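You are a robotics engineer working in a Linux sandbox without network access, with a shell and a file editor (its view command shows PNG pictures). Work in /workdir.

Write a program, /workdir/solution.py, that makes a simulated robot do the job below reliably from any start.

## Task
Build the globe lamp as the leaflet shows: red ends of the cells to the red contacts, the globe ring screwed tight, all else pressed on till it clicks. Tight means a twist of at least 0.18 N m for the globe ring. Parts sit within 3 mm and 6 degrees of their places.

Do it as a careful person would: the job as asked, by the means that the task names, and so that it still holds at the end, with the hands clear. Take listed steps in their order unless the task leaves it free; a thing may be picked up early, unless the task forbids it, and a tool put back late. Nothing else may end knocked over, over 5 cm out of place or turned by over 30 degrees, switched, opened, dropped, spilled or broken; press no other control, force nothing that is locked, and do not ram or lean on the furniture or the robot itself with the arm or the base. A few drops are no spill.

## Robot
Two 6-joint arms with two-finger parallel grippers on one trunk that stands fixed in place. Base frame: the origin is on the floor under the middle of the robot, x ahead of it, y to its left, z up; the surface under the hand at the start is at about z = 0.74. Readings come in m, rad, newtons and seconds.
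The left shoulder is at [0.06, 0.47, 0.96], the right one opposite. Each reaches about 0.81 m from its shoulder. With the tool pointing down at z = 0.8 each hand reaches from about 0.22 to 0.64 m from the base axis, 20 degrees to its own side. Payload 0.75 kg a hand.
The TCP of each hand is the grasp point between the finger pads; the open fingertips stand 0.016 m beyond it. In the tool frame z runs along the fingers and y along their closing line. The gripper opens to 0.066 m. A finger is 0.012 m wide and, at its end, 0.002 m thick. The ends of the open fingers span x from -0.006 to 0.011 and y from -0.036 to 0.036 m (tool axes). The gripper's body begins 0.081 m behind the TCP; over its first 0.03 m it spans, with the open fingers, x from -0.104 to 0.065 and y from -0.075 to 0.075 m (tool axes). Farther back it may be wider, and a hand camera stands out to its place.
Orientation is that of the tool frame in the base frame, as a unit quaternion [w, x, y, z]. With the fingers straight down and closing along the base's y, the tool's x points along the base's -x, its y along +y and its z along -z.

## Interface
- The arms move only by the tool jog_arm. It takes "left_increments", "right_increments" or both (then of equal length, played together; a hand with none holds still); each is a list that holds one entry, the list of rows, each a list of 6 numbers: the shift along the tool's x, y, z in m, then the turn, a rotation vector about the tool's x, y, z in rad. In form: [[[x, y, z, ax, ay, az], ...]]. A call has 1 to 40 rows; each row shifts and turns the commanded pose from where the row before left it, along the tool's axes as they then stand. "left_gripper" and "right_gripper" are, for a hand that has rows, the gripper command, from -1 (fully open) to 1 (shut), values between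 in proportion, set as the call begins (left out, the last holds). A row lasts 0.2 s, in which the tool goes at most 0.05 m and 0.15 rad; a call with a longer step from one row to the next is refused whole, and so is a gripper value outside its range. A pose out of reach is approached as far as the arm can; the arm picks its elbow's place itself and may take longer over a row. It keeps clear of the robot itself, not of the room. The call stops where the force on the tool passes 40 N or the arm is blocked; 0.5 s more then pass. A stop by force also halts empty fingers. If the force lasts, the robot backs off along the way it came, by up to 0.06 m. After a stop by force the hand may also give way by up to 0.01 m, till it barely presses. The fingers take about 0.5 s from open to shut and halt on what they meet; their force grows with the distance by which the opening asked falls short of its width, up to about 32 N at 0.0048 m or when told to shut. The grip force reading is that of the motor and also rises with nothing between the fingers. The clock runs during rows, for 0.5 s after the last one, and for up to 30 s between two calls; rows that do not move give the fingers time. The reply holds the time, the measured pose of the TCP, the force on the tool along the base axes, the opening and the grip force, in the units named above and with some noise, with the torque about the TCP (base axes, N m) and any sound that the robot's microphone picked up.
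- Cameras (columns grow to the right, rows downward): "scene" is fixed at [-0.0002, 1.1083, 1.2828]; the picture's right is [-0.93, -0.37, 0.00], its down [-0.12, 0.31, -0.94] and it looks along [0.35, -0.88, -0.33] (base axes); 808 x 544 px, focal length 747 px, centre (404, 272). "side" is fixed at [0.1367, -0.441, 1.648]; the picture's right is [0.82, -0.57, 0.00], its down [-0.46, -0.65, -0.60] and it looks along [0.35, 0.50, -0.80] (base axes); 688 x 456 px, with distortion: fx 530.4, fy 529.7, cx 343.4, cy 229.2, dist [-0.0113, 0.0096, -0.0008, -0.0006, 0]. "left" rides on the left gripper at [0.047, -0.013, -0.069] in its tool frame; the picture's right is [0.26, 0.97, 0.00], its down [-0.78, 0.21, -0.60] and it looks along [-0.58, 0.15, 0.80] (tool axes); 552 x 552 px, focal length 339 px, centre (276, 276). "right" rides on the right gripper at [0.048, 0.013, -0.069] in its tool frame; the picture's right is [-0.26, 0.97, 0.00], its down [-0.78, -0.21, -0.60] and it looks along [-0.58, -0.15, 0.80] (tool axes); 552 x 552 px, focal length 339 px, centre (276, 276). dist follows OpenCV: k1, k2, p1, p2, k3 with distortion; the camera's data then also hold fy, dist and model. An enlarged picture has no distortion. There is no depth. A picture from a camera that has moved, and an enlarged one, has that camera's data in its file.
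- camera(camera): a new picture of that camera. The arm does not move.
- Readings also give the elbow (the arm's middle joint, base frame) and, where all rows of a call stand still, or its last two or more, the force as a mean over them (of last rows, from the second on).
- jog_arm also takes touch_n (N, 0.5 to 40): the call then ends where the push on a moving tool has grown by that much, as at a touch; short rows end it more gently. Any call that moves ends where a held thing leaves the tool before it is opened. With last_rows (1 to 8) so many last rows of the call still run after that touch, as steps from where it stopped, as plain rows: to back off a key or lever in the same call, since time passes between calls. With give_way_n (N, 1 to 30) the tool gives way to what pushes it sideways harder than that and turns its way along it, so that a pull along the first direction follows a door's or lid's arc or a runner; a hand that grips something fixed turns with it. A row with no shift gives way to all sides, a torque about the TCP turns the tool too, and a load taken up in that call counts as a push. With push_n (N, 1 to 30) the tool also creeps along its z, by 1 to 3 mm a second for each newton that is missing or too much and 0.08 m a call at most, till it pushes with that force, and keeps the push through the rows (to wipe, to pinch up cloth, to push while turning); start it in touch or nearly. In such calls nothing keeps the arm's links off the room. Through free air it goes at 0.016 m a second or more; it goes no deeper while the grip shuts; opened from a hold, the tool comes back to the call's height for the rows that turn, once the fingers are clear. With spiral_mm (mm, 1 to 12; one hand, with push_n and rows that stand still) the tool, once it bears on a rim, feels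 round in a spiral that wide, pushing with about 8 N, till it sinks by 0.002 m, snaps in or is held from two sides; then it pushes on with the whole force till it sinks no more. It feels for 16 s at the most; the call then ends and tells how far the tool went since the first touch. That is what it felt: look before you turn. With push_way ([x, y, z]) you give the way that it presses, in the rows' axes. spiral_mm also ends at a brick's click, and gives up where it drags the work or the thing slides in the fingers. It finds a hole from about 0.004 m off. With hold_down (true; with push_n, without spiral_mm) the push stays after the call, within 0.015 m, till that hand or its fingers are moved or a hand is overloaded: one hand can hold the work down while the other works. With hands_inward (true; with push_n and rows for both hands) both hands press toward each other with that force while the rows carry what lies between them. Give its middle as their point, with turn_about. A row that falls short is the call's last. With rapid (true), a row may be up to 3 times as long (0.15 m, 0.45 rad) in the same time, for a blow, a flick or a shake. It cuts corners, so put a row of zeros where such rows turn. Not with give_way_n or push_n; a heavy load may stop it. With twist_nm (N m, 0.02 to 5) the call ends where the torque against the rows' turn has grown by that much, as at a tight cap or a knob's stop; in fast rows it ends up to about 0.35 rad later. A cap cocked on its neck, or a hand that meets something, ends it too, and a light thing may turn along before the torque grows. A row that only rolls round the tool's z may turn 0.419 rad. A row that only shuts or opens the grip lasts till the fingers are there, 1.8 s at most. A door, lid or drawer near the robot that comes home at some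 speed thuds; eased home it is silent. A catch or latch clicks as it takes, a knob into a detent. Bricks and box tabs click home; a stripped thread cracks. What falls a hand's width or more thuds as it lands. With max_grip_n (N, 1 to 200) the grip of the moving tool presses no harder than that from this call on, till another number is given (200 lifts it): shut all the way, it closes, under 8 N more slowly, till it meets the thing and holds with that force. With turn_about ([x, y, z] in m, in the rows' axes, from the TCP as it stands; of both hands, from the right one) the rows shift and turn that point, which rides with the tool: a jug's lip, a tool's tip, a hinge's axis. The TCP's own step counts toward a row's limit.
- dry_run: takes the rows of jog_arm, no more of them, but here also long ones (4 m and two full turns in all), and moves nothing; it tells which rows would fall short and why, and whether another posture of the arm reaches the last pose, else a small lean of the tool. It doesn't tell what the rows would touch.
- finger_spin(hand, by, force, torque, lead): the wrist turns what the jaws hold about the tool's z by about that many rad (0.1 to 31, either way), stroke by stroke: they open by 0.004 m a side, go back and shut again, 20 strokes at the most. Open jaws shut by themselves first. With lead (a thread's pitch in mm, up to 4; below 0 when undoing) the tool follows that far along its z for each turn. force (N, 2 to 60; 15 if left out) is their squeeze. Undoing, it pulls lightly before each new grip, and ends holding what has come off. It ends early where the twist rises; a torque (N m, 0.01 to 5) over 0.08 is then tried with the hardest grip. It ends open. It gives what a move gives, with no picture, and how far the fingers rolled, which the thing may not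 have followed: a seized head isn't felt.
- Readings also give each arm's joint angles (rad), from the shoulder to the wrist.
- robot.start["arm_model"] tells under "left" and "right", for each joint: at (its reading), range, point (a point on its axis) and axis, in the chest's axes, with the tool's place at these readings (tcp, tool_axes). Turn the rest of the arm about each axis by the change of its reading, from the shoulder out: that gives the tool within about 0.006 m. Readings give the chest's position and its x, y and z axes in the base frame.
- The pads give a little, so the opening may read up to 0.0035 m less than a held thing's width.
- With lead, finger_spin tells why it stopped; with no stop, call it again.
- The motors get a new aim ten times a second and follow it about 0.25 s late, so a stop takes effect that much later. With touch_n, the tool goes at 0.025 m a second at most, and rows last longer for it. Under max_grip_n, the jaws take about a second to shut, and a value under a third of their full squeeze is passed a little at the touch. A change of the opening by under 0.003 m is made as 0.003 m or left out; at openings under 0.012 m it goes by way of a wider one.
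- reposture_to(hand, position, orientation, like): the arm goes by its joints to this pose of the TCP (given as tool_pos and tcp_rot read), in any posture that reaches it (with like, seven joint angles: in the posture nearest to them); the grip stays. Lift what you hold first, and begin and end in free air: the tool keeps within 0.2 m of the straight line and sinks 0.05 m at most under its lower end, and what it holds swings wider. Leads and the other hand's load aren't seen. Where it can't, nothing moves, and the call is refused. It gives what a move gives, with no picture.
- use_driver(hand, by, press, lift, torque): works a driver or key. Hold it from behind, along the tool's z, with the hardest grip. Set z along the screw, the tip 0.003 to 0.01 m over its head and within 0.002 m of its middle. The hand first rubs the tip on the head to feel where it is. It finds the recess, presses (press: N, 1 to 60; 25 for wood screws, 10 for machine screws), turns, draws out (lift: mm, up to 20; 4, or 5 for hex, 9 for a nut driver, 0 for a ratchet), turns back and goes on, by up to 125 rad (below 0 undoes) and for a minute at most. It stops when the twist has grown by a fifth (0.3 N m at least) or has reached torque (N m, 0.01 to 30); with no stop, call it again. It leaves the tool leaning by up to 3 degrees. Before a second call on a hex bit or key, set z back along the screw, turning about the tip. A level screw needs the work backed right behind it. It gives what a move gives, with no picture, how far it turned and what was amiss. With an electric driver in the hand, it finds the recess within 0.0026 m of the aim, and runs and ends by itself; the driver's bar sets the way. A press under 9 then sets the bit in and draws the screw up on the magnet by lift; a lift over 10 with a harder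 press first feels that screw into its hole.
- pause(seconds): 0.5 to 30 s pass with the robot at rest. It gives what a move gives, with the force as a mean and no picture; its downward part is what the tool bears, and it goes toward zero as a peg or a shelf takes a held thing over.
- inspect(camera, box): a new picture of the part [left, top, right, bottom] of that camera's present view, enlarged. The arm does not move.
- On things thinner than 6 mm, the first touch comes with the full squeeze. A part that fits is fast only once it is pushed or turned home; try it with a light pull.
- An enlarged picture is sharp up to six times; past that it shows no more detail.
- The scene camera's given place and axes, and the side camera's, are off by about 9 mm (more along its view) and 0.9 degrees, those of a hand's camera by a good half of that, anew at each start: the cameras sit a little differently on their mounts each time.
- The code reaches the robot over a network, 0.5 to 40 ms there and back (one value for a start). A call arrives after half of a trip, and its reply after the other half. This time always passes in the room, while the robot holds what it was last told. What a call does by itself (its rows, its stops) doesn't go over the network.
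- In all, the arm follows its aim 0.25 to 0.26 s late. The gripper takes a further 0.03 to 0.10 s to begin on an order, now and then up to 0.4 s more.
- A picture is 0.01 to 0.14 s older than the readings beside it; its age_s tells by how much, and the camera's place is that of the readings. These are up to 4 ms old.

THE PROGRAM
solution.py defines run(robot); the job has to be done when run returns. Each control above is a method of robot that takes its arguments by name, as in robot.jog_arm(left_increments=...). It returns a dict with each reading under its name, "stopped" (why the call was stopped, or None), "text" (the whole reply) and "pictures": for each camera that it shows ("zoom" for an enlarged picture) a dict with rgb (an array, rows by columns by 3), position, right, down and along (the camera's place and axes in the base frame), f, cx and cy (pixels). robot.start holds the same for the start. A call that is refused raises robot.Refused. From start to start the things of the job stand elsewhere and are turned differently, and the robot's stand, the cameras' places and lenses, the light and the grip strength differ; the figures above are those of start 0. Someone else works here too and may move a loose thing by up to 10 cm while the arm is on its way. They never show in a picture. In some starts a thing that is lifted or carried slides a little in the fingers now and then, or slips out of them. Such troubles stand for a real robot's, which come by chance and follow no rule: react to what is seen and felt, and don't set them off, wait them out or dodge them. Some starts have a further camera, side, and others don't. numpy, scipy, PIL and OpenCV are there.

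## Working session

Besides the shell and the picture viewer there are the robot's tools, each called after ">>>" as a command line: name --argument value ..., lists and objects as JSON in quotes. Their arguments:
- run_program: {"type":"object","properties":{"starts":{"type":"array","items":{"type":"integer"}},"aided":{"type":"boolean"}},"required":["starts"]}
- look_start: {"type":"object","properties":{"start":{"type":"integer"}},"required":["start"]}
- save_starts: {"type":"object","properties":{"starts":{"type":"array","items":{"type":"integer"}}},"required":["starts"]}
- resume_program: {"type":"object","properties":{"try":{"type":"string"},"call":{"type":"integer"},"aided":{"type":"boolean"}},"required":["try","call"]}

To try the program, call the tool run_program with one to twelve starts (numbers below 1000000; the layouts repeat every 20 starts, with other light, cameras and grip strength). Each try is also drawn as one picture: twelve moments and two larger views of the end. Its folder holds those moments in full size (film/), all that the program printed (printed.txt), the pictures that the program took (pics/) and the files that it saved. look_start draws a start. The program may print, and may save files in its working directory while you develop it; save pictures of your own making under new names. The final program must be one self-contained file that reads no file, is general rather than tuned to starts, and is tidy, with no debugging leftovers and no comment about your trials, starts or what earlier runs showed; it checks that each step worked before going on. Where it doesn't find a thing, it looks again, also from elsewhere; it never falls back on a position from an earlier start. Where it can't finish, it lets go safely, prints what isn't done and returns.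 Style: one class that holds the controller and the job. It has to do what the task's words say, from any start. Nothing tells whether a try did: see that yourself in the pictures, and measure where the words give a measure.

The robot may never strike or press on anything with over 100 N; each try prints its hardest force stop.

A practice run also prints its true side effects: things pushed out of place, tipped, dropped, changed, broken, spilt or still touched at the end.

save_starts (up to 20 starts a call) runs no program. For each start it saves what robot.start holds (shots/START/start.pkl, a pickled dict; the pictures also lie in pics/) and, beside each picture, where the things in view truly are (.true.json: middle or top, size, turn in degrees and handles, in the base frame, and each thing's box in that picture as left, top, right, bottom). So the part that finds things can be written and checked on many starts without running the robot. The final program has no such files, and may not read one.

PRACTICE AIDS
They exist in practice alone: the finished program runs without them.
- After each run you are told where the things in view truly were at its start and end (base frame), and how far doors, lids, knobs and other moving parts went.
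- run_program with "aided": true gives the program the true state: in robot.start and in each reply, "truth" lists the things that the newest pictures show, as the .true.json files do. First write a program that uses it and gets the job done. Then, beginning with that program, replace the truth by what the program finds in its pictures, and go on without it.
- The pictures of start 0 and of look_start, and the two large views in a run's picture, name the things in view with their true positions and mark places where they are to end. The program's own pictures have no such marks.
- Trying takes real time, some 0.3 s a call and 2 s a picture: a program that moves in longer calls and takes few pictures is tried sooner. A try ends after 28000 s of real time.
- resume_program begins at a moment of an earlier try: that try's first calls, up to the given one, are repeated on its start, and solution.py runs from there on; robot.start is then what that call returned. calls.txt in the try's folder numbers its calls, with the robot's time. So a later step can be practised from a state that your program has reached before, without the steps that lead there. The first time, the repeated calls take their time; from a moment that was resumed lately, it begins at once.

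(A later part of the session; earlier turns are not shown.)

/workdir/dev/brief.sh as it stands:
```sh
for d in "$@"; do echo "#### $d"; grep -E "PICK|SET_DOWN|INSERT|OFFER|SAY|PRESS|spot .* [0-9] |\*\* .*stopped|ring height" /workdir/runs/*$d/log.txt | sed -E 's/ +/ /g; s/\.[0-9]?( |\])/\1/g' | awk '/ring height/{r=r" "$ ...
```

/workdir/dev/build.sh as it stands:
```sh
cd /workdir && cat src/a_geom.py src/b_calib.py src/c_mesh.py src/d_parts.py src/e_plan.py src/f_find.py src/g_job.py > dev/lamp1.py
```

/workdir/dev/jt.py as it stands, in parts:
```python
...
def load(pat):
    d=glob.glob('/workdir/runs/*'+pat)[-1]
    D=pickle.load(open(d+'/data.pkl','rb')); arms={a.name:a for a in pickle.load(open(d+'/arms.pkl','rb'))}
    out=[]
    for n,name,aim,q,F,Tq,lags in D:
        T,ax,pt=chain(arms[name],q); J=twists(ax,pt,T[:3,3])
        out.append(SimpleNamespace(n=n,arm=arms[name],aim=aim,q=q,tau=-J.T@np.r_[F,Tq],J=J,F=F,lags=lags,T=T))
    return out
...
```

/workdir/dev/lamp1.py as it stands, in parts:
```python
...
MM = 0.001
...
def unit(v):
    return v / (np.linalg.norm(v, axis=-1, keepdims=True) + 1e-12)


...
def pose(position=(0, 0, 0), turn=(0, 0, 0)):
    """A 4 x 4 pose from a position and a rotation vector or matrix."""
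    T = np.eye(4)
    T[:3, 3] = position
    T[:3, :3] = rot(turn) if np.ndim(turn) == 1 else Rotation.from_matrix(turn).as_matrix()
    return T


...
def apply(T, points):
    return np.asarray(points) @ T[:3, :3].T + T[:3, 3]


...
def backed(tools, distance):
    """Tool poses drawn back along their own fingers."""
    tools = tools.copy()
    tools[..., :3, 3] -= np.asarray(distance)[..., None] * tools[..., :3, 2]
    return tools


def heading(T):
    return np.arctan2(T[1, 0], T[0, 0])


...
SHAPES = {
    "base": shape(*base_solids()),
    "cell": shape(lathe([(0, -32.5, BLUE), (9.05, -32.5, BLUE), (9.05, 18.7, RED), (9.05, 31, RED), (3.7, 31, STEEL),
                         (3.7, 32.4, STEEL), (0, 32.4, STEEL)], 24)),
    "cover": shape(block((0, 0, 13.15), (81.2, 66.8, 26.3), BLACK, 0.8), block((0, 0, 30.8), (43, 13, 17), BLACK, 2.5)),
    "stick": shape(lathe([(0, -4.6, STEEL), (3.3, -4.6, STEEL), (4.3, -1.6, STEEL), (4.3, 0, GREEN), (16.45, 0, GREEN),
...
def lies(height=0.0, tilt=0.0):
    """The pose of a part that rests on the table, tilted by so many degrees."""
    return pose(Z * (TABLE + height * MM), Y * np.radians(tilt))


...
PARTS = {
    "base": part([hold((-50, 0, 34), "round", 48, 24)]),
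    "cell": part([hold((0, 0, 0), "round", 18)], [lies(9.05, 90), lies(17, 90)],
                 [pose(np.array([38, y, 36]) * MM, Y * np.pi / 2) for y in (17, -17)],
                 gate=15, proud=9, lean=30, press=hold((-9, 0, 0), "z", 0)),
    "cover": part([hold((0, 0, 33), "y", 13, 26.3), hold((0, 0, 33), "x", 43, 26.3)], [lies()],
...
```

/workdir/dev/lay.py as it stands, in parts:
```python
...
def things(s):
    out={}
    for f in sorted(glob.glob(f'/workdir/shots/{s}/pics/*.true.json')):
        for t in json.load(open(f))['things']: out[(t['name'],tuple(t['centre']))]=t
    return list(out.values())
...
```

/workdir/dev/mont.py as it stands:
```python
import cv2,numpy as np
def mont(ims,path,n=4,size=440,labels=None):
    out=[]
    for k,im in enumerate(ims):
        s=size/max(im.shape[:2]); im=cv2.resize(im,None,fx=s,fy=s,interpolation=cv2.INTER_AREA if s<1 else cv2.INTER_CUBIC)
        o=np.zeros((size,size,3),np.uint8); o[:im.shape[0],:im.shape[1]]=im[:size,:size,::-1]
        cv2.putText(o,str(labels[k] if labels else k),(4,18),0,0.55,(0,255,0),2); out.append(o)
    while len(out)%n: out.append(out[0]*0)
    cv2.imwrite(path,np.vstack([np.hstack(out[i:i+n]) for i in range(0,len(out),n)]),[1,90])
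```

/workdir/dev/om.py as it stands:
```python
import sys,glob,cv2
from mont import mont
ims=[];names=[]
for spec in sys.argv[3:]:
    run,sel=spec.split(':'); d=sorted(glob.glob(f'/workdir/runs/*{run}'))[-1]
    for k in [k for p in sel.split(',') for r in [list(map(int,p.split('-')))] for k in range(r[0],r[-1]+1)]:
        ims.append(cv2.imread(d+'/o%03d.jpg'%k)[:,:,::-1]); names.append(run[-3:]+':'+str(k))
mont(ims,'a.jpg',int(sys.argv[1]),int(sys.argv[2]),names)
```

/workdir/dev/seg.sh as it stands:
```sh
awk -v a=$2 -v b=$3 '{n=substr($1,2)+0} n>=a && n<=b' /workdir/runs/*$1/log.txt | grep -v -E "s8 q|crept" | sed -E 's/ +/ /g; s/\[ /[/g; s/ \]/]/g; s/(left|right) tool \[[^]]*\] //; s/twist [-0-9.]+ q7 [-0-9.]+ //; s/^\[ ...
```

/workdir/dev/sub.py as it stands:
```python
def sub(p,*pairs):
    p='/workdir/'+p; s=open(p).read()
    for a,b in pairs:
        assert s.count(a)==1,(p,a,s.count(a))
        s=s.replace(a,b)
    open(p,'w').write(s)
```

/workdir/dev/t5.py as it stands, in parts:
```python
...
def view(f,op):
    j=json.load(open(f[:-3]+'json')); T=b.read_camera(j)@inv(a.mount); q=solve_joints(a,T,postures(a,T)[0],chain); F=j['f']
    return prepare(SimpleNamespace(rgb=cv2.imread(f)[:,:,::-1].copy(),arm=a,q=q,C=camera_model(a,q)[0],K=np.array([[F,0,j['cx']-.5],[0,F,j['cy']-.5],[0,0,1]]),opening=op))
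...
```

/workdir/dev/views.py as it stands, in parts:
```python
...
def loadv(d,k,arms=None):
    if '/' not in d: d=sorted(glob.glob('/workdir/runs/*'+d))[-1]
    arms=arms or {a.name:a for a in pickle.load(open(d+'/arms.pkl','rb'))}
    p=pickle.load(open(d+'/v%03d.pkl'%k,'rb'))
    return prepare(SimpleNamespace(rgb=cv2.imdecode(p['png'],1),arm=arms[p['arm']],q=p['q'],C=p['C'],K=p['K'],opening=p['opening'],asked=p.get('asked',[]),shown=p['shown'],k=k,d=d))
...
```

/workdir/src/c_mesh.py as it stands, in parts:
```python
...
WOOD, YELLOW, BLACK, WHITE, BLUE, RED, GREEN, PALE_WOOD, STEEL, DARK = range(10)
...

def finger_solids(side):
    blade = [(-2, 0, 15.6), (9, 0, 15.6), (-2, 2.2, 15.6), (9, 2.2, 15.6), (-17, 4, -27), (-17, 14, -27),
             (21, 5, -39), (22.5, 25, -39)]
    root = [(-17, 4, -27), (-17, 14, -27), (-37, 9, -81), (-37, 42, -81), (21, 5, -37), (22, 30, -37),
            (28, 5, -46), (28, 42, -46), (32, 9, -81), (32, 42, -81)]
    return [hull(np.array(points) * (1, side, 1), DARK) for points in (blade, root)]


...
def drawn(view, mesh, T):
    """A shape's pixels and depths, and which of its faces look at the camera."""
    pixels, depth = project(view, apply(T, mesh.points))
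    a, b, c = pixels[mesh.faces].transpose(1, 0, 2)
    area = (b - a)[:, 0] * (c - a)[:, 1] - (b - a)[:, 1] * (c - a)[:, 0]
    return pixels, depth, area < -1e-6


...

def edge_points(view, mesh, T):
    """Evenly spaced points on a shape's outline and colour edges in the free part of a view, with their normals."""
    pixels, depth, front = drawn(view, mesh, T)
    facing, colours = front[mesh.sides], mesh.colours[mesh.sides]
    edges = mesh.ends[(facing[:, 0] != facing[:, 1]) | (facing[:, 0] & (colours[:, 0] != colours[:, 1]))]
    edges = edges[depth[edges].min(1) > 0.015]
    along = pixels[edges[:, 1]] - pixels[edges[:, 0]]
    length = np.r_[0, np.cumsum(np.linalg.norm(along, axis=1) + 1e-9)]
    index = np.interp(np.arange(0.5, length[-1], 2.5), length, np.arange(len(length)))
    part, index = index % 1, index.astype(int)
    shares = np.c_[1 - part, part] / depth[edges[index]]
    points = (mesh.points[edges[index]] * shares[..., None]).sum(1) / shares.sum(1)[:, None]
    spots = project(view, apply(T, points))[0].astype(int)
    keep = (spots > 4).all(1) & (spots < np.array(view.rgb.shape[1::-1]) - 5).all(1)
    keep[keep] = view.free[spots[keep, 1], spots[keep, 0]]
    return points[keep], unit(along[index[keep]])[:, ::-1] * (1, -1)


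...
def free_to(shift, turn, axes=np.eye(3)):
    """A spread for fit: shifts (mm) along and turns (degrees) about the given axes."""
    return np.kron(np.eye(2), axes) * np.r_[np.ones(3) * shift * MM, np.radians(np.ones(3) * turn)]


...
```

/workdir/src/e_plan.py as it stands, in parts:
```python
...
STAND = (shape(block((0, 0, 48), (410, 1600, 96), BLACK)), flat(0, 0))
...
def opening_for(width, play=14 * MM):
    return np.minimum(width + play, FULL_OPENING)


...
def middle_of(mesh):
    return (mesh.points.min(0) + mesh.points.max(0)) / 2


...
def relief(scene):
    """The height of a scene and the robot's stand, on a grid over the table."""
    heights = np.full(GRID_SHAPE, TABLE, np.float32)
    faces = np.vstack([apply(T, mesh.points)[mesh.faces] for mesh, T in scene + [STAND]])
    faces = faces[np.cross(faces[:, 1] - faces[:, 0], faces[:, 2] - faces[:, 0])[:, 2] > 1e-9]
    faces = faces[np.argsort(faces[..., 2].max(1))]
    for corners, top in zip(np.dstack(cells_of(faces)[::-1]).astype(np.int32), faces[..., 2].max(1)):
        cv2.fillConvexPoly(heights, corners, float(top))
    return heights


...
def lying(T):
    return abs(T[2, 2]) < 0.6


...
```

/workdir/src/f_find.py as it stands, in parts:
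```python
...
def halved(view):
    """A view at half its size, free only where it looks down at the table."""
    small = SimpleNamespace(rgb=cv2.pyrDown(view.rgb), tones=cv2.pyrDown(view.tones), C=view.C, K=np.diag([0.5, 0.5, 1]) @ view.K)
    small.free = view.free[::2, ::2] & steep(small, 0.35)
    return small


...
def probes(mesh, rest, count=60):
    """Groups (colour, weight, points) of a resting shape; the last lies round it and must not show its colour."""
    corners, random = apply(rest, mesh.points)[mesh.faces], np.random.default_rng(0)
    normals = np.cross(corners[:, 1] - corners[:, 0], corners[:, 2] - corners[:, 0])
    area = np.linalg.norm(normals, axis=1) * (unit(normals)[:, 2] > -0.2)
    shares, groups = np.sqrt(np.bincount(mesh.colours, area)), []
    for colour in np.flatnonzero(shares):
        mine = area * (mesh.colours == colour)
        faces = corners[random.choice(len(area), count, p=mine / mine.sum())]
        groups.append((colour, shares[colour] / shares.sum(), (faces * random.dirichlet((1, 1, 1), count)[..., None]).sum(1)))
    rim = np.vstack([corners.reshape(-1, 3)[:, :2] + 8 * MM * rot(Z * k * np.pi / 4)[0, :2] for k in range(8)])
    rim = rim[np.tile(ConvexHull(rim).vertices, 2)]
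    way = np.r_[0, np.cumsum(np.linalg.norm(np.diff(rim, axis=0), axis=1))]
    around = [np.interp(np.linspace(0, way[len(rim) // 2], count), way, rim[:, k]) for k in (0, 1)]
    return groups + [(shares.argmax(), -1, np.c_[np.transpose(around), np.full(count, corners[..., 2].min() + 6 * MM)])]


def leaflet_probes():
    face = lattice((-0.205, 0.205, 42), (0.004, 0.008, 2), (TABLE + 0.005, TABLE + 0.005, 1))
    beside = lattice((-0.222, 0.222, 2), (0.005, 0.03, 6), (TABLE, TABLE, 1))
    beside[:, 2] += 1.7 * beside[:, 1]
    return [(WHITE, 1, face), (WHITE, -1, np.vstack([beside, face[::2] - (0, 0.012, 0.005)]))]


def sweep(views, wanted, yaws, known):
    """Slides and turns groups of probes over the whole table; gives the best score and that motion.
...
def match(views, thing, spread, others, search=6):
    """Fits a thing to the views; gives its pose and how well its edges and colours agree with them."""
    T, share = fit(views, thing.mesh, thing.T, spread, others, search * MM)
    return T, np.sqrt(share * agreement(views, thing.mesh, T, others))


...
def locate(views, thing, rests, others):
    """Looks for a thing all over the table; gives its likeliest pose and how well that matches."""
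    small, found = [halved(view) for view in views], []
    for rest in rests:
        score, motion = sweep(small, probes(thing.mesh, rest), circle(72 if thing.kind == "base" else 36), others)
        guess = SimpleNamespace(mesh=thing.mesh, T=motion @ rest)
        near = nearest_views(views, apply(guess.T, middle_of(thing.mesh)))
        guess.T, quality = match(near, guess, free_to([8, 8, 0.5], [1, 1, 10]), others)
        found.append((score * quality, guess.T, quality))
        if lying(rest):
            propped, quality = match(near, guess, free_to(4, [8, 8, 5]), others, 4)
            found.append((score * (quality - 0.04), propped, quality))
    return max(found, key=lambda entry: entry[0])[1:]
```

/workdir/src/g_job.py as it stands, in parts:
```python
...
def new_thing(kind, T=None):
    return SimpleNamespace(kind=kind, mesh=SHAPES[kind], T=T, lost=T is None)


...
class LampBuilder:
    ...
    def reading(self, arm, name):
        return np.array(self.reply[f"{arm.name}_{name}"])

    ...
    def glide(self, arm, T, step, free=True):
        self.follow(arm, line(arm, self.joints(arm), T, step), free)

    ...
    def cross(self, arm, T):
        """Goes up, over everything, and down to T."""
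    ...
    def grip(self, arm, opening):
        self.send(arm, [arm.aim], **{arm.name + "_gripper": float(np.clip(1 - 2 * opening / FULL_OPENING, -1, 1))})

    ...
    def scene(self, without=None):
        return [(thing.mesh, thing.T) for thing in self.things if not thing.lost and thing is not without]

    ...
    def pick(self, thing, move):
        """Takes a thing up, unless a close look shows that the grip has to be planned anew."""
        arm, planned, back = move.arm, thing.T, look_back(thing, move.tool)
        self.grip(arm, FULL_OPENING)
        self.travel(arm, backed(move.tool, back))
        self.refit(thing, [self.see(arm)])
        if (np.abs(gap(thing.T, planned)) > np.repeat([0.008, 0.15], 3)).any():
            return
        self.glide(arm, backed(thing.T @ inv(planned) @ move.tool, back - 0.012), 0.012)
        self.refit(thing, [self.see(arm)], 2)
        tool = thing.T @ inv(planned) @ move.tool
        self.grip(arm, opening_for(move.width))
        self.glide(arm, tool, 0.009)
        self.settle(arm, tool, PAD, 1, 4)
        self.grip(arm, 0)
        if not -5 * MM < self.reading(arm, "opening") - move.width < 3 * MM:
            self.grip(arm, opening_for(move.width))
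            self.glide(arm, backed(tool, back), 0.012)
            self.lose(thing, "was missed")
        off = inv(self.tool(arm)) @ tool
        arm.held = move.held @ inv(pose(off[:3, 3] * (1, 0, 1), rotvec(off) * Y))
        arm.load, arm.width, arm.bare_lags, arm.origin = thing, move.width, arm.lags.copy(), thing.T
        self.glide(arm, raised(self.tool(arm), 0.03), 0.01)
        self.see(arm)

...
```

>>> run_program --starts '[34,44,43,45,46,47]'

```text
start 34: the program ran to its end; ended at 831 s after 461 calls; force stops 0; side effects: none; picture: runs/031_start34/film.png
truly, at the start (base frame, m): lamp base middle [0.49, 0.049, 0.761], turned -97.0 degrees; lamp globe middle [0.57, 0.252, 0.78], turned 41.0 degrees; lamp cell middle [0.331, -0.064, 0.757], turned -126.0 degrees; lamp cell middle [0.367, -0.09, 0.757], turned -126.0 degrees; cell cover middle [0.566, -0.159, 0.759], turned 92.0 degrees; light stick middle [0.336, 0.314, 0.753], turned -100.0 degrees; globe ring middle [0.335, 0.145, 0.749], turned 41.0 degrees; lamp hat middle [0.507, 0.394, 0.756], turned 121.0 degrees; cell rest middle [0.348, -0.076, 0.746], turned -126.0 degrees; wooden ring middle [0.433, 0.22, 0.745], turned -91.0 degrees
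truly, at the end (base frame, m): lamp base middle [0.405, 0.074, 0.761], turned -118.0 degrees; lamp globe middle [0.429, 0.118, 0.817], turned 28.0 degrees; lamp cell middle [0.373, 0.048, 0.776], turned -118.0 degrees; lamp cell middle [0.403, 0.032, 0.776], turned -118.0 degrees; cell cover middle [0.388, 0.04, 0.784], turned 62.0 degrees; light stick middle [0.428, 0.118, 0.791], turned 70.0 degrees; globe ring middle [0.429, 0.118, 0.779], turned 43.0 degrees; lamp hat middle [0.429, 0.118, 0.865], turned 61.0 degrees; wooden ring middle [0.433, 0.22, 0.745], turned -91.0 degrees
The lamp is built.
calls 461 pics 93 real 1455 cpu 177 rss 457

start 44: the program ran to its end; ended at 838 s after 470 calls; force stops 0; side effects: none; picture: runs/031_start44/film.png
truly, at the start (base frame, m): lamp base middle [0.511, -0.004, 0.761], turned -77.0 degrees; lamp globe middle [0.387, 0.229, 0.78], turned -110.0 degrees; lamp cell middle [0.544, -0.19, 0.757], turned -54.0 degrees; lamp cell middle [0.579, -0.165, 0.757], turned -54.0 degrees; cell cover middle [0.407, -0.062, 0.759], turned 7.0 degrees; light stick middle [0.617, 0.05, 0.753], turned -147.0 degrees; globe ring middle [0.614, 0.348, 0.749], turned 46.0 degrees; lamp hat middle [0.54, 0.246, 0.756], turned -136.0 degrees; wooden ring middle [0.436, 0.168, 0.745], turned -76.0 degrees; cell rest middle [0.56, -0.179, 0.746], turned -54.0 degrees
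truly, at the end (base frame, m): lamp base middle [0.284, -0.023, 0.761], turned -88.0 degrees; lamp globe middle [0.283, 0.027, 0.817], turned -140.0 degrees; lamp cell middle [0.303, -0.061, 0.776], turned -88.0 degrees; lamp cell middle [0.269, -0.062, 0.776], turned -88.0 degrees; cell cover middle [0.286, -0.061, 0.784], turned 92.0 degrees; light stick middle [0.283, 0.027, 0.791], turned 18.0 degrees; globe ring middle [0.282, 0.027, 0.779], turned -7.0 degrees; lamp hat middle [0.283, 0.027, 0.865], turned -89.0 degrees
The lamp is built.
calls 470 pics 89 real 1470 cpu 161 rss 457

start 43: the program ran to its end; ended at 859 s after 456 calls; force stops 0; side effects: none; picture: runs/031_start43/film.png
truly, at the start (base frame, m): lamp base middle [0.36, 0.245, 0.761], turned 22.0 degrees; lamp globe middle [0.579, 0.102, 0.78], turned -63.0 degrees; lamp cell middle [0.311, -0.158, 0.757], turned -55.0 degrees; lamp cell middle [0.347, -0.133, 0.757], turned -55.0 degrees; cell cover middle [0.596, -0.125, 0.759], turned 178.0 degrees; light stick middle [0.505, -0.153, 0.753], turned 3.0 degrees; globe ring middle [0.308, -0.015, 0.749], turned 69.0 degrees; lamp hat middle [0.482, -0.048, 0.756], turned -38.0 degrees; cell rest middle [0.328, -0.146, 0.746], turned -55.0 degrees; wooden ring middle [0.448, 0.099, 0.745], turned -93.0 degrees
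truly, at the end (base frame, m): lamp base middle [0.329, 0.158, 0.761], turned -118.0 degrees; lamp globe middle [0.353, 0.202, 0.817], turned -34.0 degrees; lamp cell middle [0.327, 0.116, 0.777], turned -118.0 degrees; lamp cell middle [0.297, 0.132, 0.776], turned -118.0 degrees; cell cover middle [0.312, 0.124, 0.784], turned -118.0 degrees; light stick middle [0.353, 0.202, 0.79], turned 64.0 degrees; globe ring middle [0.353, 0.202, 0.779], turned 80.0 degrees; lamp hat middle [0.353, 0.202, 0.865], turned -117.0 degrees; cell rest middle [0.33, -0.145, 0.746], turned -55.0 degrees
The lamp is built.
calls 456 pics 94 real 1447 cpu 168 rss 457

start 45: the program ran to its end; ended at 940 s after 523 calls; force stops 0; side effects: none; picture: runs/031_start45/film.png
truly, at the start (base frame, m): lamp base middle [0.543, -0.01, 0.761], turned 44.0 degrees; lamp globe middle [0.3, 0.079, 0.78], turned 46.0 degrees; lamp cell middle [0.439, -0.186, 0.757], turned -99.0 degrees; lamp cell middle [0.482, -0.193, 0.757], turned -99.0 degrees; cell cover middle [0.367, -0.022, 0.759], turned -64.0 degrees; light stick middle [0.56, 0.17, 0.753], turned -77.0 degrees; globe ring middle [0.527, 0.284, 0.749], turned 88.0 degrees; lamp hat middle [0.412, 0.274, 0.756], turned 114.0 degrees; cell rest middle [0.459, -0.189, 0.746], turned -99.0 degrees; wooden ring middle [0.423, 0.166, 0.745], turned -86.0 degrees
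truly, at the end (base frame, m): lamp base middle [0.303, -0.231, 0.761], turned -88.0 degrees; lamp globe middle [0.303, -0.181, 0.817], turned -63.0 degrees; lamp cell middle [0.288, -0.27, 0.776], turned -88.0 degrees; lamp cell middle [0.322, -0.269, 0.776], turned -89.0 degrees; cell cover middle [0.305, -0.269, 0.784], turned -88.0 degrees; light stick middle [0.302, -0.181, 0.791], turned 66.0 degrees; globe ring middle [0.302, -0.181, 0.779], turned -4.0 degrees; lamp hat middle [0.303, -0.181, 0.865], turned 91.0 degrees; cell rest middle [0.46, -0.189, 0.746], turned -99.0 degrees
Trouble: the globe is not where it was
The lamp is built.
calls 523 pics 107 real 1551 cpu 179 rss 457

start 46: the program ran to its end; ended at 770 s after 431 calls; force stops 0; side effects: none; picture: runs/031_start46/film.png
truly, at the start (base frame, m): lamp base middle [0.454, 0.006, 0.761], turned -119.0 degrees; lamp globe middle [0.708, 0.207, 0.78], turned -108.0 degrees; lamp cell middle [0.438, -0.155, 0.757], turned -109.0 degrees; lamp cell middle [0.48, -0.17, 0.757], turned -109.0 degrees; cell cover middle [0.588, -0.328, 0.759], turned 62.0 degrees; light stick middle [0.588, 0.024, 0.753], turned 78.0 degrees; globe ring middle [0.506, 0.303, 0.749], turned 106.0 degrees; lamp hat middle [0.596, 0.28, 0.756], turned -47.0 degrees; wooden ring middle [0.493, 0.174, 0.745], turned -91.0 degrees; cell rest middle [0.457, -0.162, 0.746], turned -109.0 degrees
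truly, at the end (base frame, m): lamp base middle [0.335, 0.008, 0.761], turned -86.0 degrees; lamp globe middle [0.332, 0.058, 0.817], turned 129.0 degrees; lamp cell middle [0.355, -0.028, 0.776], turned -86.0 degrees; lamp cell middle [0.321, -0.031, 0.777], turned -86.0 degrees; cell cover middle [0.338, -0.03, 0.784], turned 94.0 degrees; light stick middle [0.333, 0.059, 0.791], turned 73.0 degrees; globe ring middle [0.332, 0.058, 0.779], turned 81.0 degrees; lamp hat middle [0.332, 0.058, 0.865], turned -85.0 degrees
The lamp is built.
calls 431 pics 84 real 1317 cpu 152 rss 457

start 47: the program ran to its end; ended at 487 s after 253 calls; force stops 1, the hardest at 44 N; side effects: none; picture: runs/031_start47/film.png
truly, at the start (base frame, m): lamp base middle [0.505, 0.023, 0.761], turned -95.0 degrees; lamp globe middle [0.333, 0.336, 0.78], turned 120.0 degrees; lamp cell middle [0.385, -0.163, 0.757], turned -105.0 degrees; lamp cell middle [0.428, -0.174, 0.757], turned -105.0 degrees; cell cover middle [0.525, -0.156, 0.759], turned -62.0 degrees; light stick middle [0.38, 0.039, 0.753], turned -8.0 degrees; globe ring middle [0.626, 0.106, 0.749], turned -16.0 degrees; lamp hat middle [0.326, 0.21, 0.756], turned 19.0 degrees; cell rest middle [0.405, -0.168, 0.746], turned -105.0 degrees; wooden ring middle [0.477, 0.191, 0.745], turned -95.0 degrees
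truly, at the end (base frame, m): 
Trouble: the base is not where it was
Trouble: stopped in row 2 (right hand): the force on the tool passed its limit at 44 N (the readings are from after the stop); the commanded pose is now the measured one
Trouble: the cover was missed
Trouble: stopped in row 13 (right hand): the held thing left the tool; the commanded pose is now the measured one
Trouble: the cover was missed
Trouble: the cover was missed
Trouble: the cover is not where it was
Trouble: the cover was missed
Not done: the cell cover, the light stick, the globe, the globe ring, tightening the ring, the hat
calls 253 pics 73 real 719 cpu 73 rss 457
```

```bash
cd /workdir/dev; sh brief.sh 031_start47; grep -n "cover" ../runs/031_start47/log.txt | head -3
```

```text
#### 031_start47
[52 147] PICK base left cost 7 w 48 lean 16>16 [509 22 0] tilt 0 yaw -95 -> [285 0 0] tilt 0 yaw -90.0
[56 162] SAY Trouble: the base is not where it was
[64 185] spot base 3 [448 -3 0] tilt 0 yaw -83.8
[64 185] PICK base left cost 6 w 48 lean 8>9 [448 -3 0] tilt 0 yaw -83 -> [285 0 0] tilt 0 yaw -90.0
[75 205] SET_DOWN base left lean 7 [285 0 0] tilt 0 yaw -90.0
[83 219] PICK cell right cost 0 w 18 lean 7>0 [ 431 -174 17] tilt 89 yaw -104 -> [305 -38 35] tilt 90 yaw -90.3
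[95 240] INSERT cell right lean 1 [305 -38 35] tilt 90 yaw -90.3
[113 260] OFFER 0 clicked
[118 268] PICK cell right cost 0 w 18 lean 16>16 [ 389 -163 17] tilt 90 yaw -104 -> [271 -37 36 ] tilt 90 yaw -90.4
[128 279] INSERT cell right lean 16 [271 -37 36 ] tilt 90 yaw -90.4
[147 302] OFFER 0 clicked
[152 308] PICK cover right cost 0 w 13 lean 16>16 [ 531 -146 -0] tilt 0 yaw 27 -> [289 -37 23] tilt 0 yaw 89.8
[163 320] ** jog_arm {'stops so far': '1, the hardest at 44 N', 'stopped in row 2 (right hand)': 'the force on the tool passed its limit at 44 N (the 
[163 322] SAY Trouble: stopped in row 2 (right hand): the force on the tool passed its limit at 44 N (the readings are from after the stop); the comma
[163 322] PICK cover right cost 0 w 13 lean 16>16 [ 531 -146 -0 ] tilt 0 yaw 27 -> [289 -37 23] tilt 0 yaw 89.8
[177 336] SAY Trouble: the cover was missed
[184 355] spot cover 3 LOST
[188 365] ** jog_arm {'heard': 'thud', 'stops so far': '1, the hardest at 44 N', 'stopped in row 13 (right hand)': 'the held thing left the tool; the 
[188 368] SAY Trouble: stopped in row 13 (right hand): the held thing left the tool; the commanded pose is now the measured one
[195 387] spot cover 3 [ 360 -428 -0] tilt 1 yaw -9.2
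[195 387] PICK cover right cost 0 w 13 lean 1>1 [ 360 -428 -0] tilt 1 yaw -9 -> [289 -37 23] tilt 0 yaw 89.8
[199 397] PICK cover right cost 0 w 13 lean 1>1 [ 373 -431 0] tilt 1 yaw -2 -> [289 -37 23] tilt 0 yaw 89.8
[209 407] SAY Trouble: the cover was missed
[215 419] spot cover 3 [ 369 -426 23 ] tilt 2 yaw 177.7
[215 419] PICK cover right cost 0 w 13 lean 2>1 [ 369 -426 23 ] tilt 2 yaw 177 -> [289 -37 23] tilt 0 yaw -90.2
[225 435] SAY Trouble: the cover was missed
[231 447] spot cover 3 [ 369 -427 23] tilt 3 yaw 179.3
[231 447] PICK cover right cost 0 w 13 lean 3>0 [ 369 -427 23] tilt 3 yaw 179 -> [289 -37 23] tilt 0 yaw -90.2
[234 454] SAY Trouble: the cover is not where it was
[240 466] spot cover 3 [ 366 -424 22] tilt 2 yaw 177.0
[240 466] PICK cover right cost 0 w 13 lean 2>0 [ 366 -424 22] tilt 2 yaw 177 -> [289 -37 23] tilt 0 yaw -90.2
[250 481] SAY Trouble: the cover was missed
[253 487] SAY Not done: the cell cover, the light stick, the globe, the globe ring, tightening the ring, the hat
16:[51 116]   spot cover 24 [ 531.7 -146.    -0.1] tilt 0.1 yaw 27.8
110:[152 308] ========== mount ('cover',) checkpoint 152
111:[152 308] PICK cover right cost 0.4 w 13 lean 16>16 [ 531.7 -146.    -0.1] tilt 0.1 yaw 27.8 -> [289.1 -37.3  23.9] tilt 0.2 yaw 89.8
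```

View /workdir/runs/031_start47/film.png

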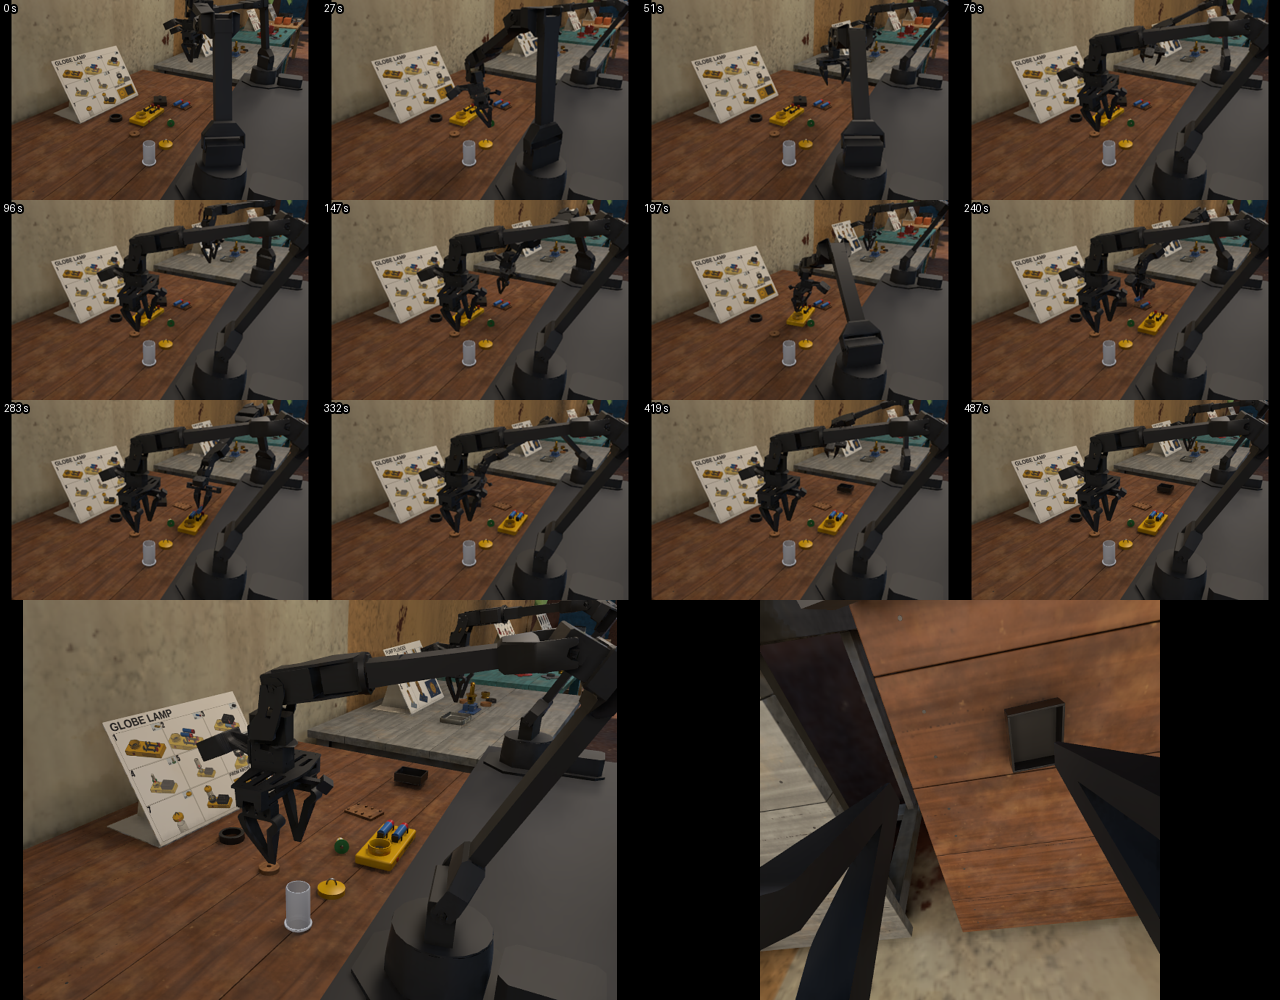

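```bash
cd /workdir/dev; sh seg.sh 031_start47 152 177 | cut -c1-170 | head -30; cat views.py; grep -h "match cover.* s6 " ../runs/031_*/log.txt | cut -c1-80; python3 om.py 4 300 031_start47:46-49
```

```text
152 ========== mount ('cover',) checkpoint 152
152 PICK cover right cost 0.4 w 13 lean 16>16 [531.7 -146. -0.1] tilt 0.1 yaw 27.8 -> [289.1 -37.3 23.9] tilt 0.2 yaw 89.8
155 match cover pic [46] s6 q 0.64 col 0.86 [-0.1 0. -0.1] [-0. 0. -0.]
157 match cover pic [47] s2 q 0.62 col 0.87 [-0.2 -0. 0.1] [-0. 0. 0.]
163 ** jog_arm {'stops so far': '1, the hardest at 44 N', 'stopped in row 2 (right hand)': 'the force on the tool passed its limit at 44 N (
163 SAY Trouble: stopped in row 2 (right hand): the force on the tool passed its limit at 44 N (the readings are from after the stop); the c
163 PICK cover right cost 0.4 w 13 lean 16>16 [531.4 -146. -0.] tilt 0.1 yaw 27.8 -> [289.1 -37.3 23.9] tilt 0.2 yaw 89.8
164 ** jog_arm {'stops so far': '1, the hardest at 44 N'}
165 ** jog_arm {'stops so far': '1, the hardest at 44 N'}
166 match cover pic [48] s6 q 0.66 col 0.89 [7.5 4.2 0.1] [-0. -0. -0.1]
167 ** jog_arm {'stops so far': '1, the hardest at 44 N'}
168 match cover pic [49] s2 q 0.64 col 0.82 [3.5 1.1 0.1] [-0. 0. -2.3]
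169 ** jog_arm {'stops so far': '1, the hardest at 44 N'}
170 ** jog_arm {'stops so far': '1, the hardest at 44 N'}
171 ** jog_arm {'stops so far': '1, the hardest at 44 N'}
172 ** jog_arm {'stops so far': '1, the hardest at 44 N'}
173 ** jog_arm {'stops so far': '1, the hardest at 44 N'}
174 ** jog_arm {'stops so far': '1, the hardest at 44 N'}
174 settle 4 [2.7 1.4 4.5] [0.2 -0.4 -0.2]
175 ** jog_arm {'stops so far': '1, the hardest at 44 N'}
175 shut F [8. 3.2 16.9] open 42.8
176 ** jog_arm {'stops so far': '1, the hardest at 44 N'}
177 ** jog_arm {'stops so far': '1, the hardest at 44 N'}
177 LOSE cover was missed
177 SAY Trouble: the cover was missed
from lamp1 import *
import pickle,glob,time,sys
np.set_printoptions(precision=1,suppress=True,linewidth=200)
def dgap(A,C): d=gap(A,C); return '%s %s'%(d[:3]*1000,np.degrees(d[3:]))
def loadv(d,k,arms=None):
    if '/' not in d: d=sorted(glob.glob('/workdir/runs/*'+d))[-1]
    arms=arms or {a.name:a for a in pickle.load(open(d+'/arms.pkl','rb'))}
    p=pickle.load(open(d+'/v%03d.pkl'%k,'rb'))
    return prepare(SimpleNamespace(rgb=cv2.imdecode(p['png'],1),arm=arms[p['arm']],q=p['q'],C=p['C'],K=p['K'],opening=p['opening'],asked=p.get('asked',[]),shown=p['shown'],k=k,d=d))
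def allv(pat):
    for d in sorted(glob.glob('/workdir/runs/'+pat)):
        arms={a.name:a for a in pickle.load(open(d+'/arms.pkl','rb'))}
        for f in sorted(glob.glob(d+'/v*.pkl'))[24:]: yield loadv(d,int(f[-7:-4]),arms)
def held_in(v): return [a for a in v.asked if a[0]!='base' and a[5]==2 and any(b[0]==a[0] and b[5]==8 for b in v.asked)]
[139 273]      match cover pic [42] s6 q 0.95 col 0.98 [-0.6  0.2 -0.1] [-0.  -0
[155 299]      match cover pic [42] s6 q 0.83 col 0.99 [ 0.1 -0.1 -0.2] [-0.  -0
[156 297]      match cover pic [42] s6 q 0.63 col 0.97 [ 3.4  0.4 -0.5] [0. 0. 0
[136 268]      match cover pic [42] s6 q 0.70 col 0.97 [-1.7  3.2  0.3] [-0.  -0
[147 274]      match cover pic [42] s6 q 0.91 col 0.97 [-0.1  0.1 -0.1] [-0.1 -0
[155 313]      match cover pic [46] s6 q 0.64 col 0.86 [-0.1  0.  -0.1] [-0.  0.
[166 324]      match cover pic [48] s6 q 0.66 col 0.89 [7.5 4.2 0.1] [-0.  -0.  
[199 397]      match cover pic [57] s6 q 0.71 col 0.99 [12.5 -2.3  0.5] [-0.  -0
[202 399]      match cover pic [58] s6 q 0.67 col 0.99 [-3.8  2.3  2.8] [-0.   0
[218 426]      match cover pic [63] s6 q 0.63 col 0.86 [-0.8  1.8 -0. ] [ 0.   0
[234 454]      match cover pic [68] s6 q 0.42 col 0.87 [-2.6  3.   0. ] [-0.  -0
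[243 473]      match cover pic [72] s6 q 0.61 col 0.86 [ 2.4 -5.2  0. ] [-0.   0
```

```bash
cd /workdir/dev; python3 om.py 4 320 031_start47:46-47 031_start44:42-43 031_start45:42-43 031_start43:42-43
```

```text
(no output)
```

View /workdir/dev/a.jpg

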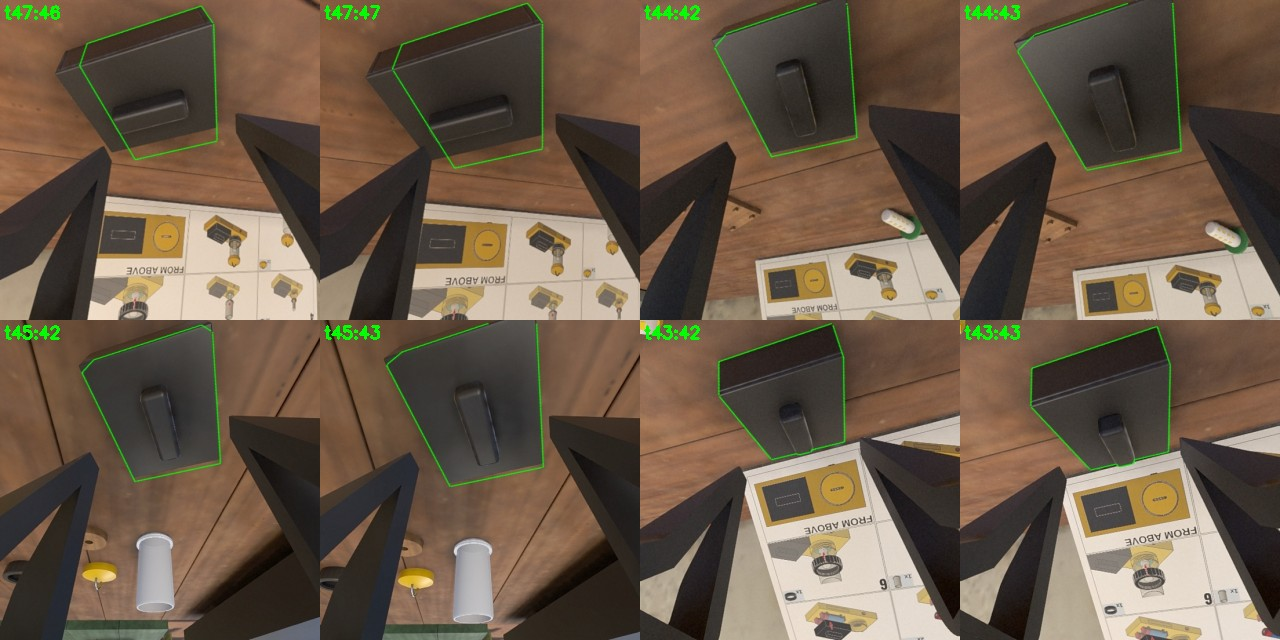

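```bash
cd /workdir/dev; python3 om.py 2 552 031_start44:43 031_start45:43; sh seg.sh 031_start44 152 200 | grep -v " \. " | cut -c1-130 | head -30;
```

```text
152 match base pic [41] s3 q 0.84 col 0.93 [-0.3 -0.6 0.3] [0. 0. 0.1]
152 match cell pic [41] s3 q 0.81 col 0.93 [-0.1 -0.8 2.2] [-1.9 -1.3 -0.2]
153 ========== mount ('cover',) checkpoint 153
153 PICK cover right cost 0.2 w 13 lean 8>9 [405. -63.4 -0.1] tilt 0.5 yaw -173.0 -> [283.8 -61.3 24.3] tilt 0.3 yaw -90.5
156 match cover pic [42] s6 q 0.63 col 0.97 [3.4 0.4 -0.5] [0. 0. 0.]
158 match cover pic [43] s2 q 0.72 col 0.98 [-0.1 -0.1 0.1] [-0. 0. -0.]
162 settle 2 [0.3 -0.7 -0.8] [-0.1 0.1 0.2]
163 shut F [5.4 6.1 -0.6] open 12.9
165 match cover pic [44] s2 q 0.91 col 0.98 [-0. -0.1 -0.4] [-0.6 0.8 -0.]
165 INSERT cover right lean 10 [283.8 -61.3 24.3] tilt 0.3 yaw -90.5
167 match cover pic [45] s2 q 0.95 col 0.94 [-0. -2.6 0.4] [1.2 -0. 0.1]
169 match cover pic [46] s2 q 0.73 col 0.94 [0. 0. 0.] [-0.1 -0.1 0.]
171 match cover pic [47] s2 q 0.94 col 0.99 [0.2 2.5 -1.] [-1.9 -0.3 0.]
171 match base pic [46, 47] s6 q 0.92 col 0.94 [-0.2 0.1 -0.4] [-0.1 -0.1 0.1]
174 match cover pic [48] s2 q 0.95 col 0.94 [-0. -2.5 0.9] [2.1 0. 0.1]
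183 settle 8 [1.3 -0.8 1.4] [-0.2 -0.5 -0.1]
183 bear 34 F [-4.6 -7.6 1.] open 12.9 [1.3 -0.8 19.4] [-0.2 -0.5 -0.1]
199 ** jog_arm {'heard': 'snap'}
200 OFFER -0.1 clicked
```

View /workdir/dev/a.jpg

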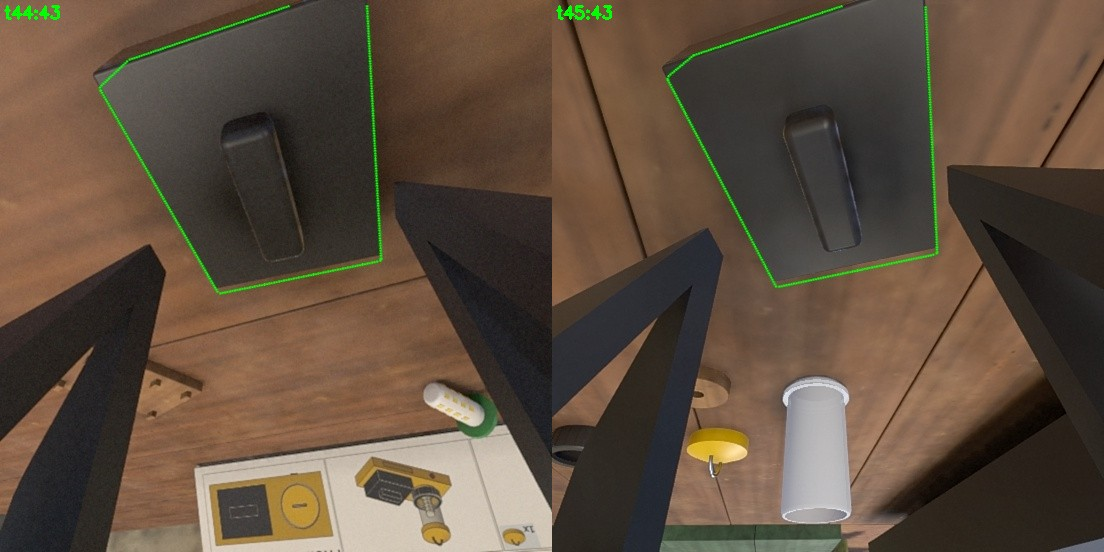

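```bash
cd /workdir/dev; python3 - <<'E'
from sub import sub
sub('src/c_mesh.py',('''def edge_points(view, mesh, T):
    """Evenly spaced points on a shape's outline and colour edges in the free part of a view, with their normals."""
    pixels, depth, front = drawn(view, mesh, T)
    facing, colours = front[mesh.sides], mesh.colours[mesh.sides]
    edges = mesh.ends[(facing[:, 0] != facing[:, 1]) | (facing[:, 0] & (colours[:, 0] != colours[:, 1]))]
''','''def mirroring(view, mesh, T):
    """Which faces of a shape are wide, black and seen at such a slant that they mirror the table."""
    corners, normals = faces_of(mesh, T)
    slant = (unit(normals) * unit(view.C[:3, 3] - corners.mean(1))).sum(1)
    return (mesh.colours == BLACK) & (np.linalg.norm(normals, axis=1) > (30 * MM) ** 2) & (slant > 0.02) & (slant < 0.25)


def edge_points(view, mesh, T):
    """Evenly spaced points on a shape's outline and colour edges in the free part of a view, with their normals."""
    pixels, depth, front = drawn(view, mesh, T)
    facing, colours = front[mesh.sides], mesh.colours[mesh.sides]
    shown = (facing[:, 0] != facing[:, 1]) | (facing[:, 0] & (colours[:, 0] != colours[:, 1]))
    edges = mesh.ends[shown & ~mirroring(view, mesh, T)[mesh.sides].any(1)]
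'''),('''def finger_solids(side):''','''def faces_of(mesh, T):
    """The corners of a shape's faces at pose T, and their normals, each as long as twice its face's area."""
    corners = apply(T, mesh.points)[mesh.faces]
    return corners, np.cross(corners[:, 1] - corners[:, 0], corners[:, 2] - corners[:, 0])


def finger_solids(side):'''))
sub('src/e_plan.py',('''    faces = np.vstack([apply(T, mesh.points)[mesh.faces] for mesh, T in scene + [STAND]])
    faces = faces[np.cross(faces[:, 1] - faces[:, 0], faces[:, 2] - faces[:, 0])[:, 2] > 1e-9]
''','''    faces = np.vstack([corners[normals[:, 2] > 1e-9] for entry in scene + [STAND] for corners, normals in [faces_of(*entry)]])
'''))
sub('src/f_find.py',('''    corners, random = apply(rest, mesh.points)[mesh.faces], np.random.default_rng(0)
    normals = np.cross(corners[:, 1] - corners[:, 0], corners[:, 2] - corners[:, 0])
''','''    (corners, normals), random = faces_of(mesh, rest), np.random.default_rng(0)
'''),('''        if lying(rest):
            propped''','''        if thing.kind == "cover":
            guess.T = motion @ rest @ pose(turn=Z * np.pi / 2)
            across, quality = match(near, guess, free_to([8, 8, 0.5], [1, 1, 10]), others)
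            found.append((score * quality, across, quality))
        if lying(rest):
            propped'''))
sub('src/g_job.py',('''            self.grip(arm, opening_for(move.width))
            self.glide(arm, backed(tool, back), 0.012)
''','''            self.grip(arm, opening_for(max(move.width, self.reading(arm, "opening"))))
            self.glide(arm, backed(tool, back), 0.012)
'''))
E
sh build.sh; cat > t18.py <<'E'
from views import *
import lay, lamp1 as L
N={'lamp base':'base','lamp cell':'cell','cell cover':'cover','light stick':'stick','lamp globe':'globe','globe ring':'ring','lamp hat':'hat','wooden ring':'wooden ring'}
Q=[]
def m2(*a): r=match(*a); Q.append(r[1]); return r
L.match=m2
kinds=sys.argv[2].split(',') if len(sys.argv)>2 else None
for d in sorted(glob.glob('/workdir/runs/'+sys.argv[1])):
    S=int(d.split('start')[-1]); arms={a.name:a for a in pickle.load(open(d+'/arms.pkl','rb'))}; V=[loadv(d,k,arms) for k in range(1,25)]; tr=lay.things(S%20); out=[]
    sc,m=sweep([halved(v) for v in V],leaflet_probes(),np.radians(np.arange(-150,-30,2)),[]); scene=[(SHAPES['leaflet'],m@lies())]
    for k in ('base','cover','globe','hat','cell','cell','ring','stick','wooden ring'):
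        if kinds and k not in kinds: continue
        Q.clear(); th=new_thing(k); T,q=locate(V,th,PARTS[k].rests,scene); scene.append((th.mesh,T))
        c=apply(T,middle_of(th.mesh)); t=min([t for t in tr if N.get(t['name'])==k],key=lambda t:np.linalg.norm(c-t['centre']))
        yaw=np.degrees(np.arctan2(T[1,2],T[0,2]) if lying(T) else heading(T))
        out.append('%s %.2f d%.0f'%(k[:4],q,np.linalg.norm((c-t['centre'])[:2])*1000)+(' a%.0f'%((yaw-t['yaw']+180)%360-180) if k in('base','cover','cell') else '')+(' (%.2f %.2f)'%tuple(Q) if k=='cover' else ''))
    print(S,'%.2f'%sc,'|'.join(out),flush=True)
E
(python3 t18.py '031*' cover & python3 t18.py '02[69]*' cover; wait); grep -h "match ring.* s6 " ../runs/031_*/log.txt ../runs/029_*/log.txt| sed -E 's/ +/ /g' | cut -c22-70
```

```text
30 1.00 cove 0.82 d1 a0 (0.82 0.62)
34 0.99 cove 0.94 d5 a-0 (0.94 0.60)
31 1.00 cove 0.91 d7 a-180 (0.91 0.60)
43 0.93 cove 0.93 d8 a-0 (0.93 0.61)
32 0.91 cove 0.94 d4 a-0 (0.94 0.45)
44 0.99 cove 0.88 d2 a-180 (0.88 0.59)
33 0.96 cove 0.96 d1 a180 (0.96 0.41)
45 0.97 cove 0.92 d6 a-180 (0.92 0.74)
33 0.96 cove 0.96 d2 a180 (0.96 0.41)
46 0.98 cove 0.93 d9 a-1 (0.93 0.69)
34 0.99 cove 0.94 d4 a-0 (0.94 0.60)
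47 0.99 cove 0.94 d4 a180 (0.94 0.65)
35 0.97 cove 0.89 d4 a-0 (0.89 0.65)
36 0.97 cove 0.94 d9 a-1 (0.94 0.70)
40 0.99 cove 0.93 d6 a-180 (0.93 0.62)
44 0.99 cove 0.88 d2 a-180 (0.88 0.59)
pic [72] s6 q 0.70 col 0.88 [ 0.2 0. -0.1] [-0. -
pic [68] s6 q 0.59 col 0.89 [-0.1 0. -0.1] [-0. 0
pic [68] s6 q 0.68 col 0.85 [-0.1 0.4 -0.4] [ 0. 
pic [72] s6 q 0.70 col 0.92 [-0.1 0.3 -0.2] [ 0. 
pic [76] s6 q 0.61 col 0.90 [3.8 2.2 0.1] [-0. 0.
pic [77] s6 q 0.74 col 0.88 [-0.4 -0. -0. ] [-0. 
pic [63] s6 q 0.63 col 0.85 [-0.1 -0.2 0.1] [ 0. 
pic [68] s6 q 0.78 col 0.89 [-0.2 -0.3 -0.3] [-0.
pic [63] s6 q 0.67 col 0.86 [ 1.7 -1. -0.3] [0. 0
pic [68] s6 q 0.81 col 0.92 [-0.9 -0.7 -0.2] [-0.
```

```bash
cd /workdir/dev; python3 om.py 4 330 031_start46:76-78 031_start43:68 031_start46:79-81 031_start43:70; grep -h "match ring" ../runs/031_start46/log.txt | sed -E 's/ +/ /g' | head -14| cut -c1-110
```

```text
[266 465] match ring pic [63] s6 q 0.63 col 0.85 [-0.1 -0.2 0.1] [ 0. -0. 1.4]
[268 468] match ring pic [64] s2 q 0.61 col 0.87 [ 0.1 -0. -0.1] [ 0. -0. 0.3]
[273 474] match ring pic [65] s2 q 0.84 col 0.83 [ 0.5 -0.3 0.2] [-0.1 -0.6 -0.2]
[273 474] match ring pic [65] s8 q 0.84 col 0.83 [ 0.5 -0.3 0.2] [-0.1 -0.6 -0.2]
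[275 480] match ring pic [66] s2 q 0.87 col 0.77 [ 0.2 -0. -0.2] [-0.2 -0.1 -0.2]
[275 480] match ring pic [66] s8 q 0.87 col 0.77 [ 0.2 -0. -0.2] [-0.2 -0.1 -0.3]
[278 486] match ring pic [67] s2 q 0.87 col 0.77 [-0. -0. -0.] [-0. 0.1 -0.1]
[278 486] match ring pic [67] s8 q 0.87 col 0.78 [-0. -0. -0.] [-0. 0.1 -0.1]
[296 509] match ring pic [68] s2 q 0.81 col 0.72 [-0.3 0.1 2. ] [-1.2 -1.5 0.1]
[296 509] match ring pic [68] s8 q 0.82 col 0.72 [-0.3 0.1 2. ] [-1.2 -1.5 0.1]
[300 515] match ring pic [69] s3 q 0.82 col 0.75 [-0.3 -0. 0.2] [-1. -0.7 -0.1]
[304 528] match ring pic [70] s2 q 0.86 col 0.80 [ 0. -0.1 2.1] [0.7 0.2 0. ]
[306 532] match ring pic [71] s2 q 0.86 col 0.78 [ 0. 0.1 -0.3] [ 0.4 0. -0. ]
[317 554] match ring pic [72] s2 q 0.77 col 0.77 [ 0.2 0.1 -2. ] [-0.1 0.2 -0. ]
```

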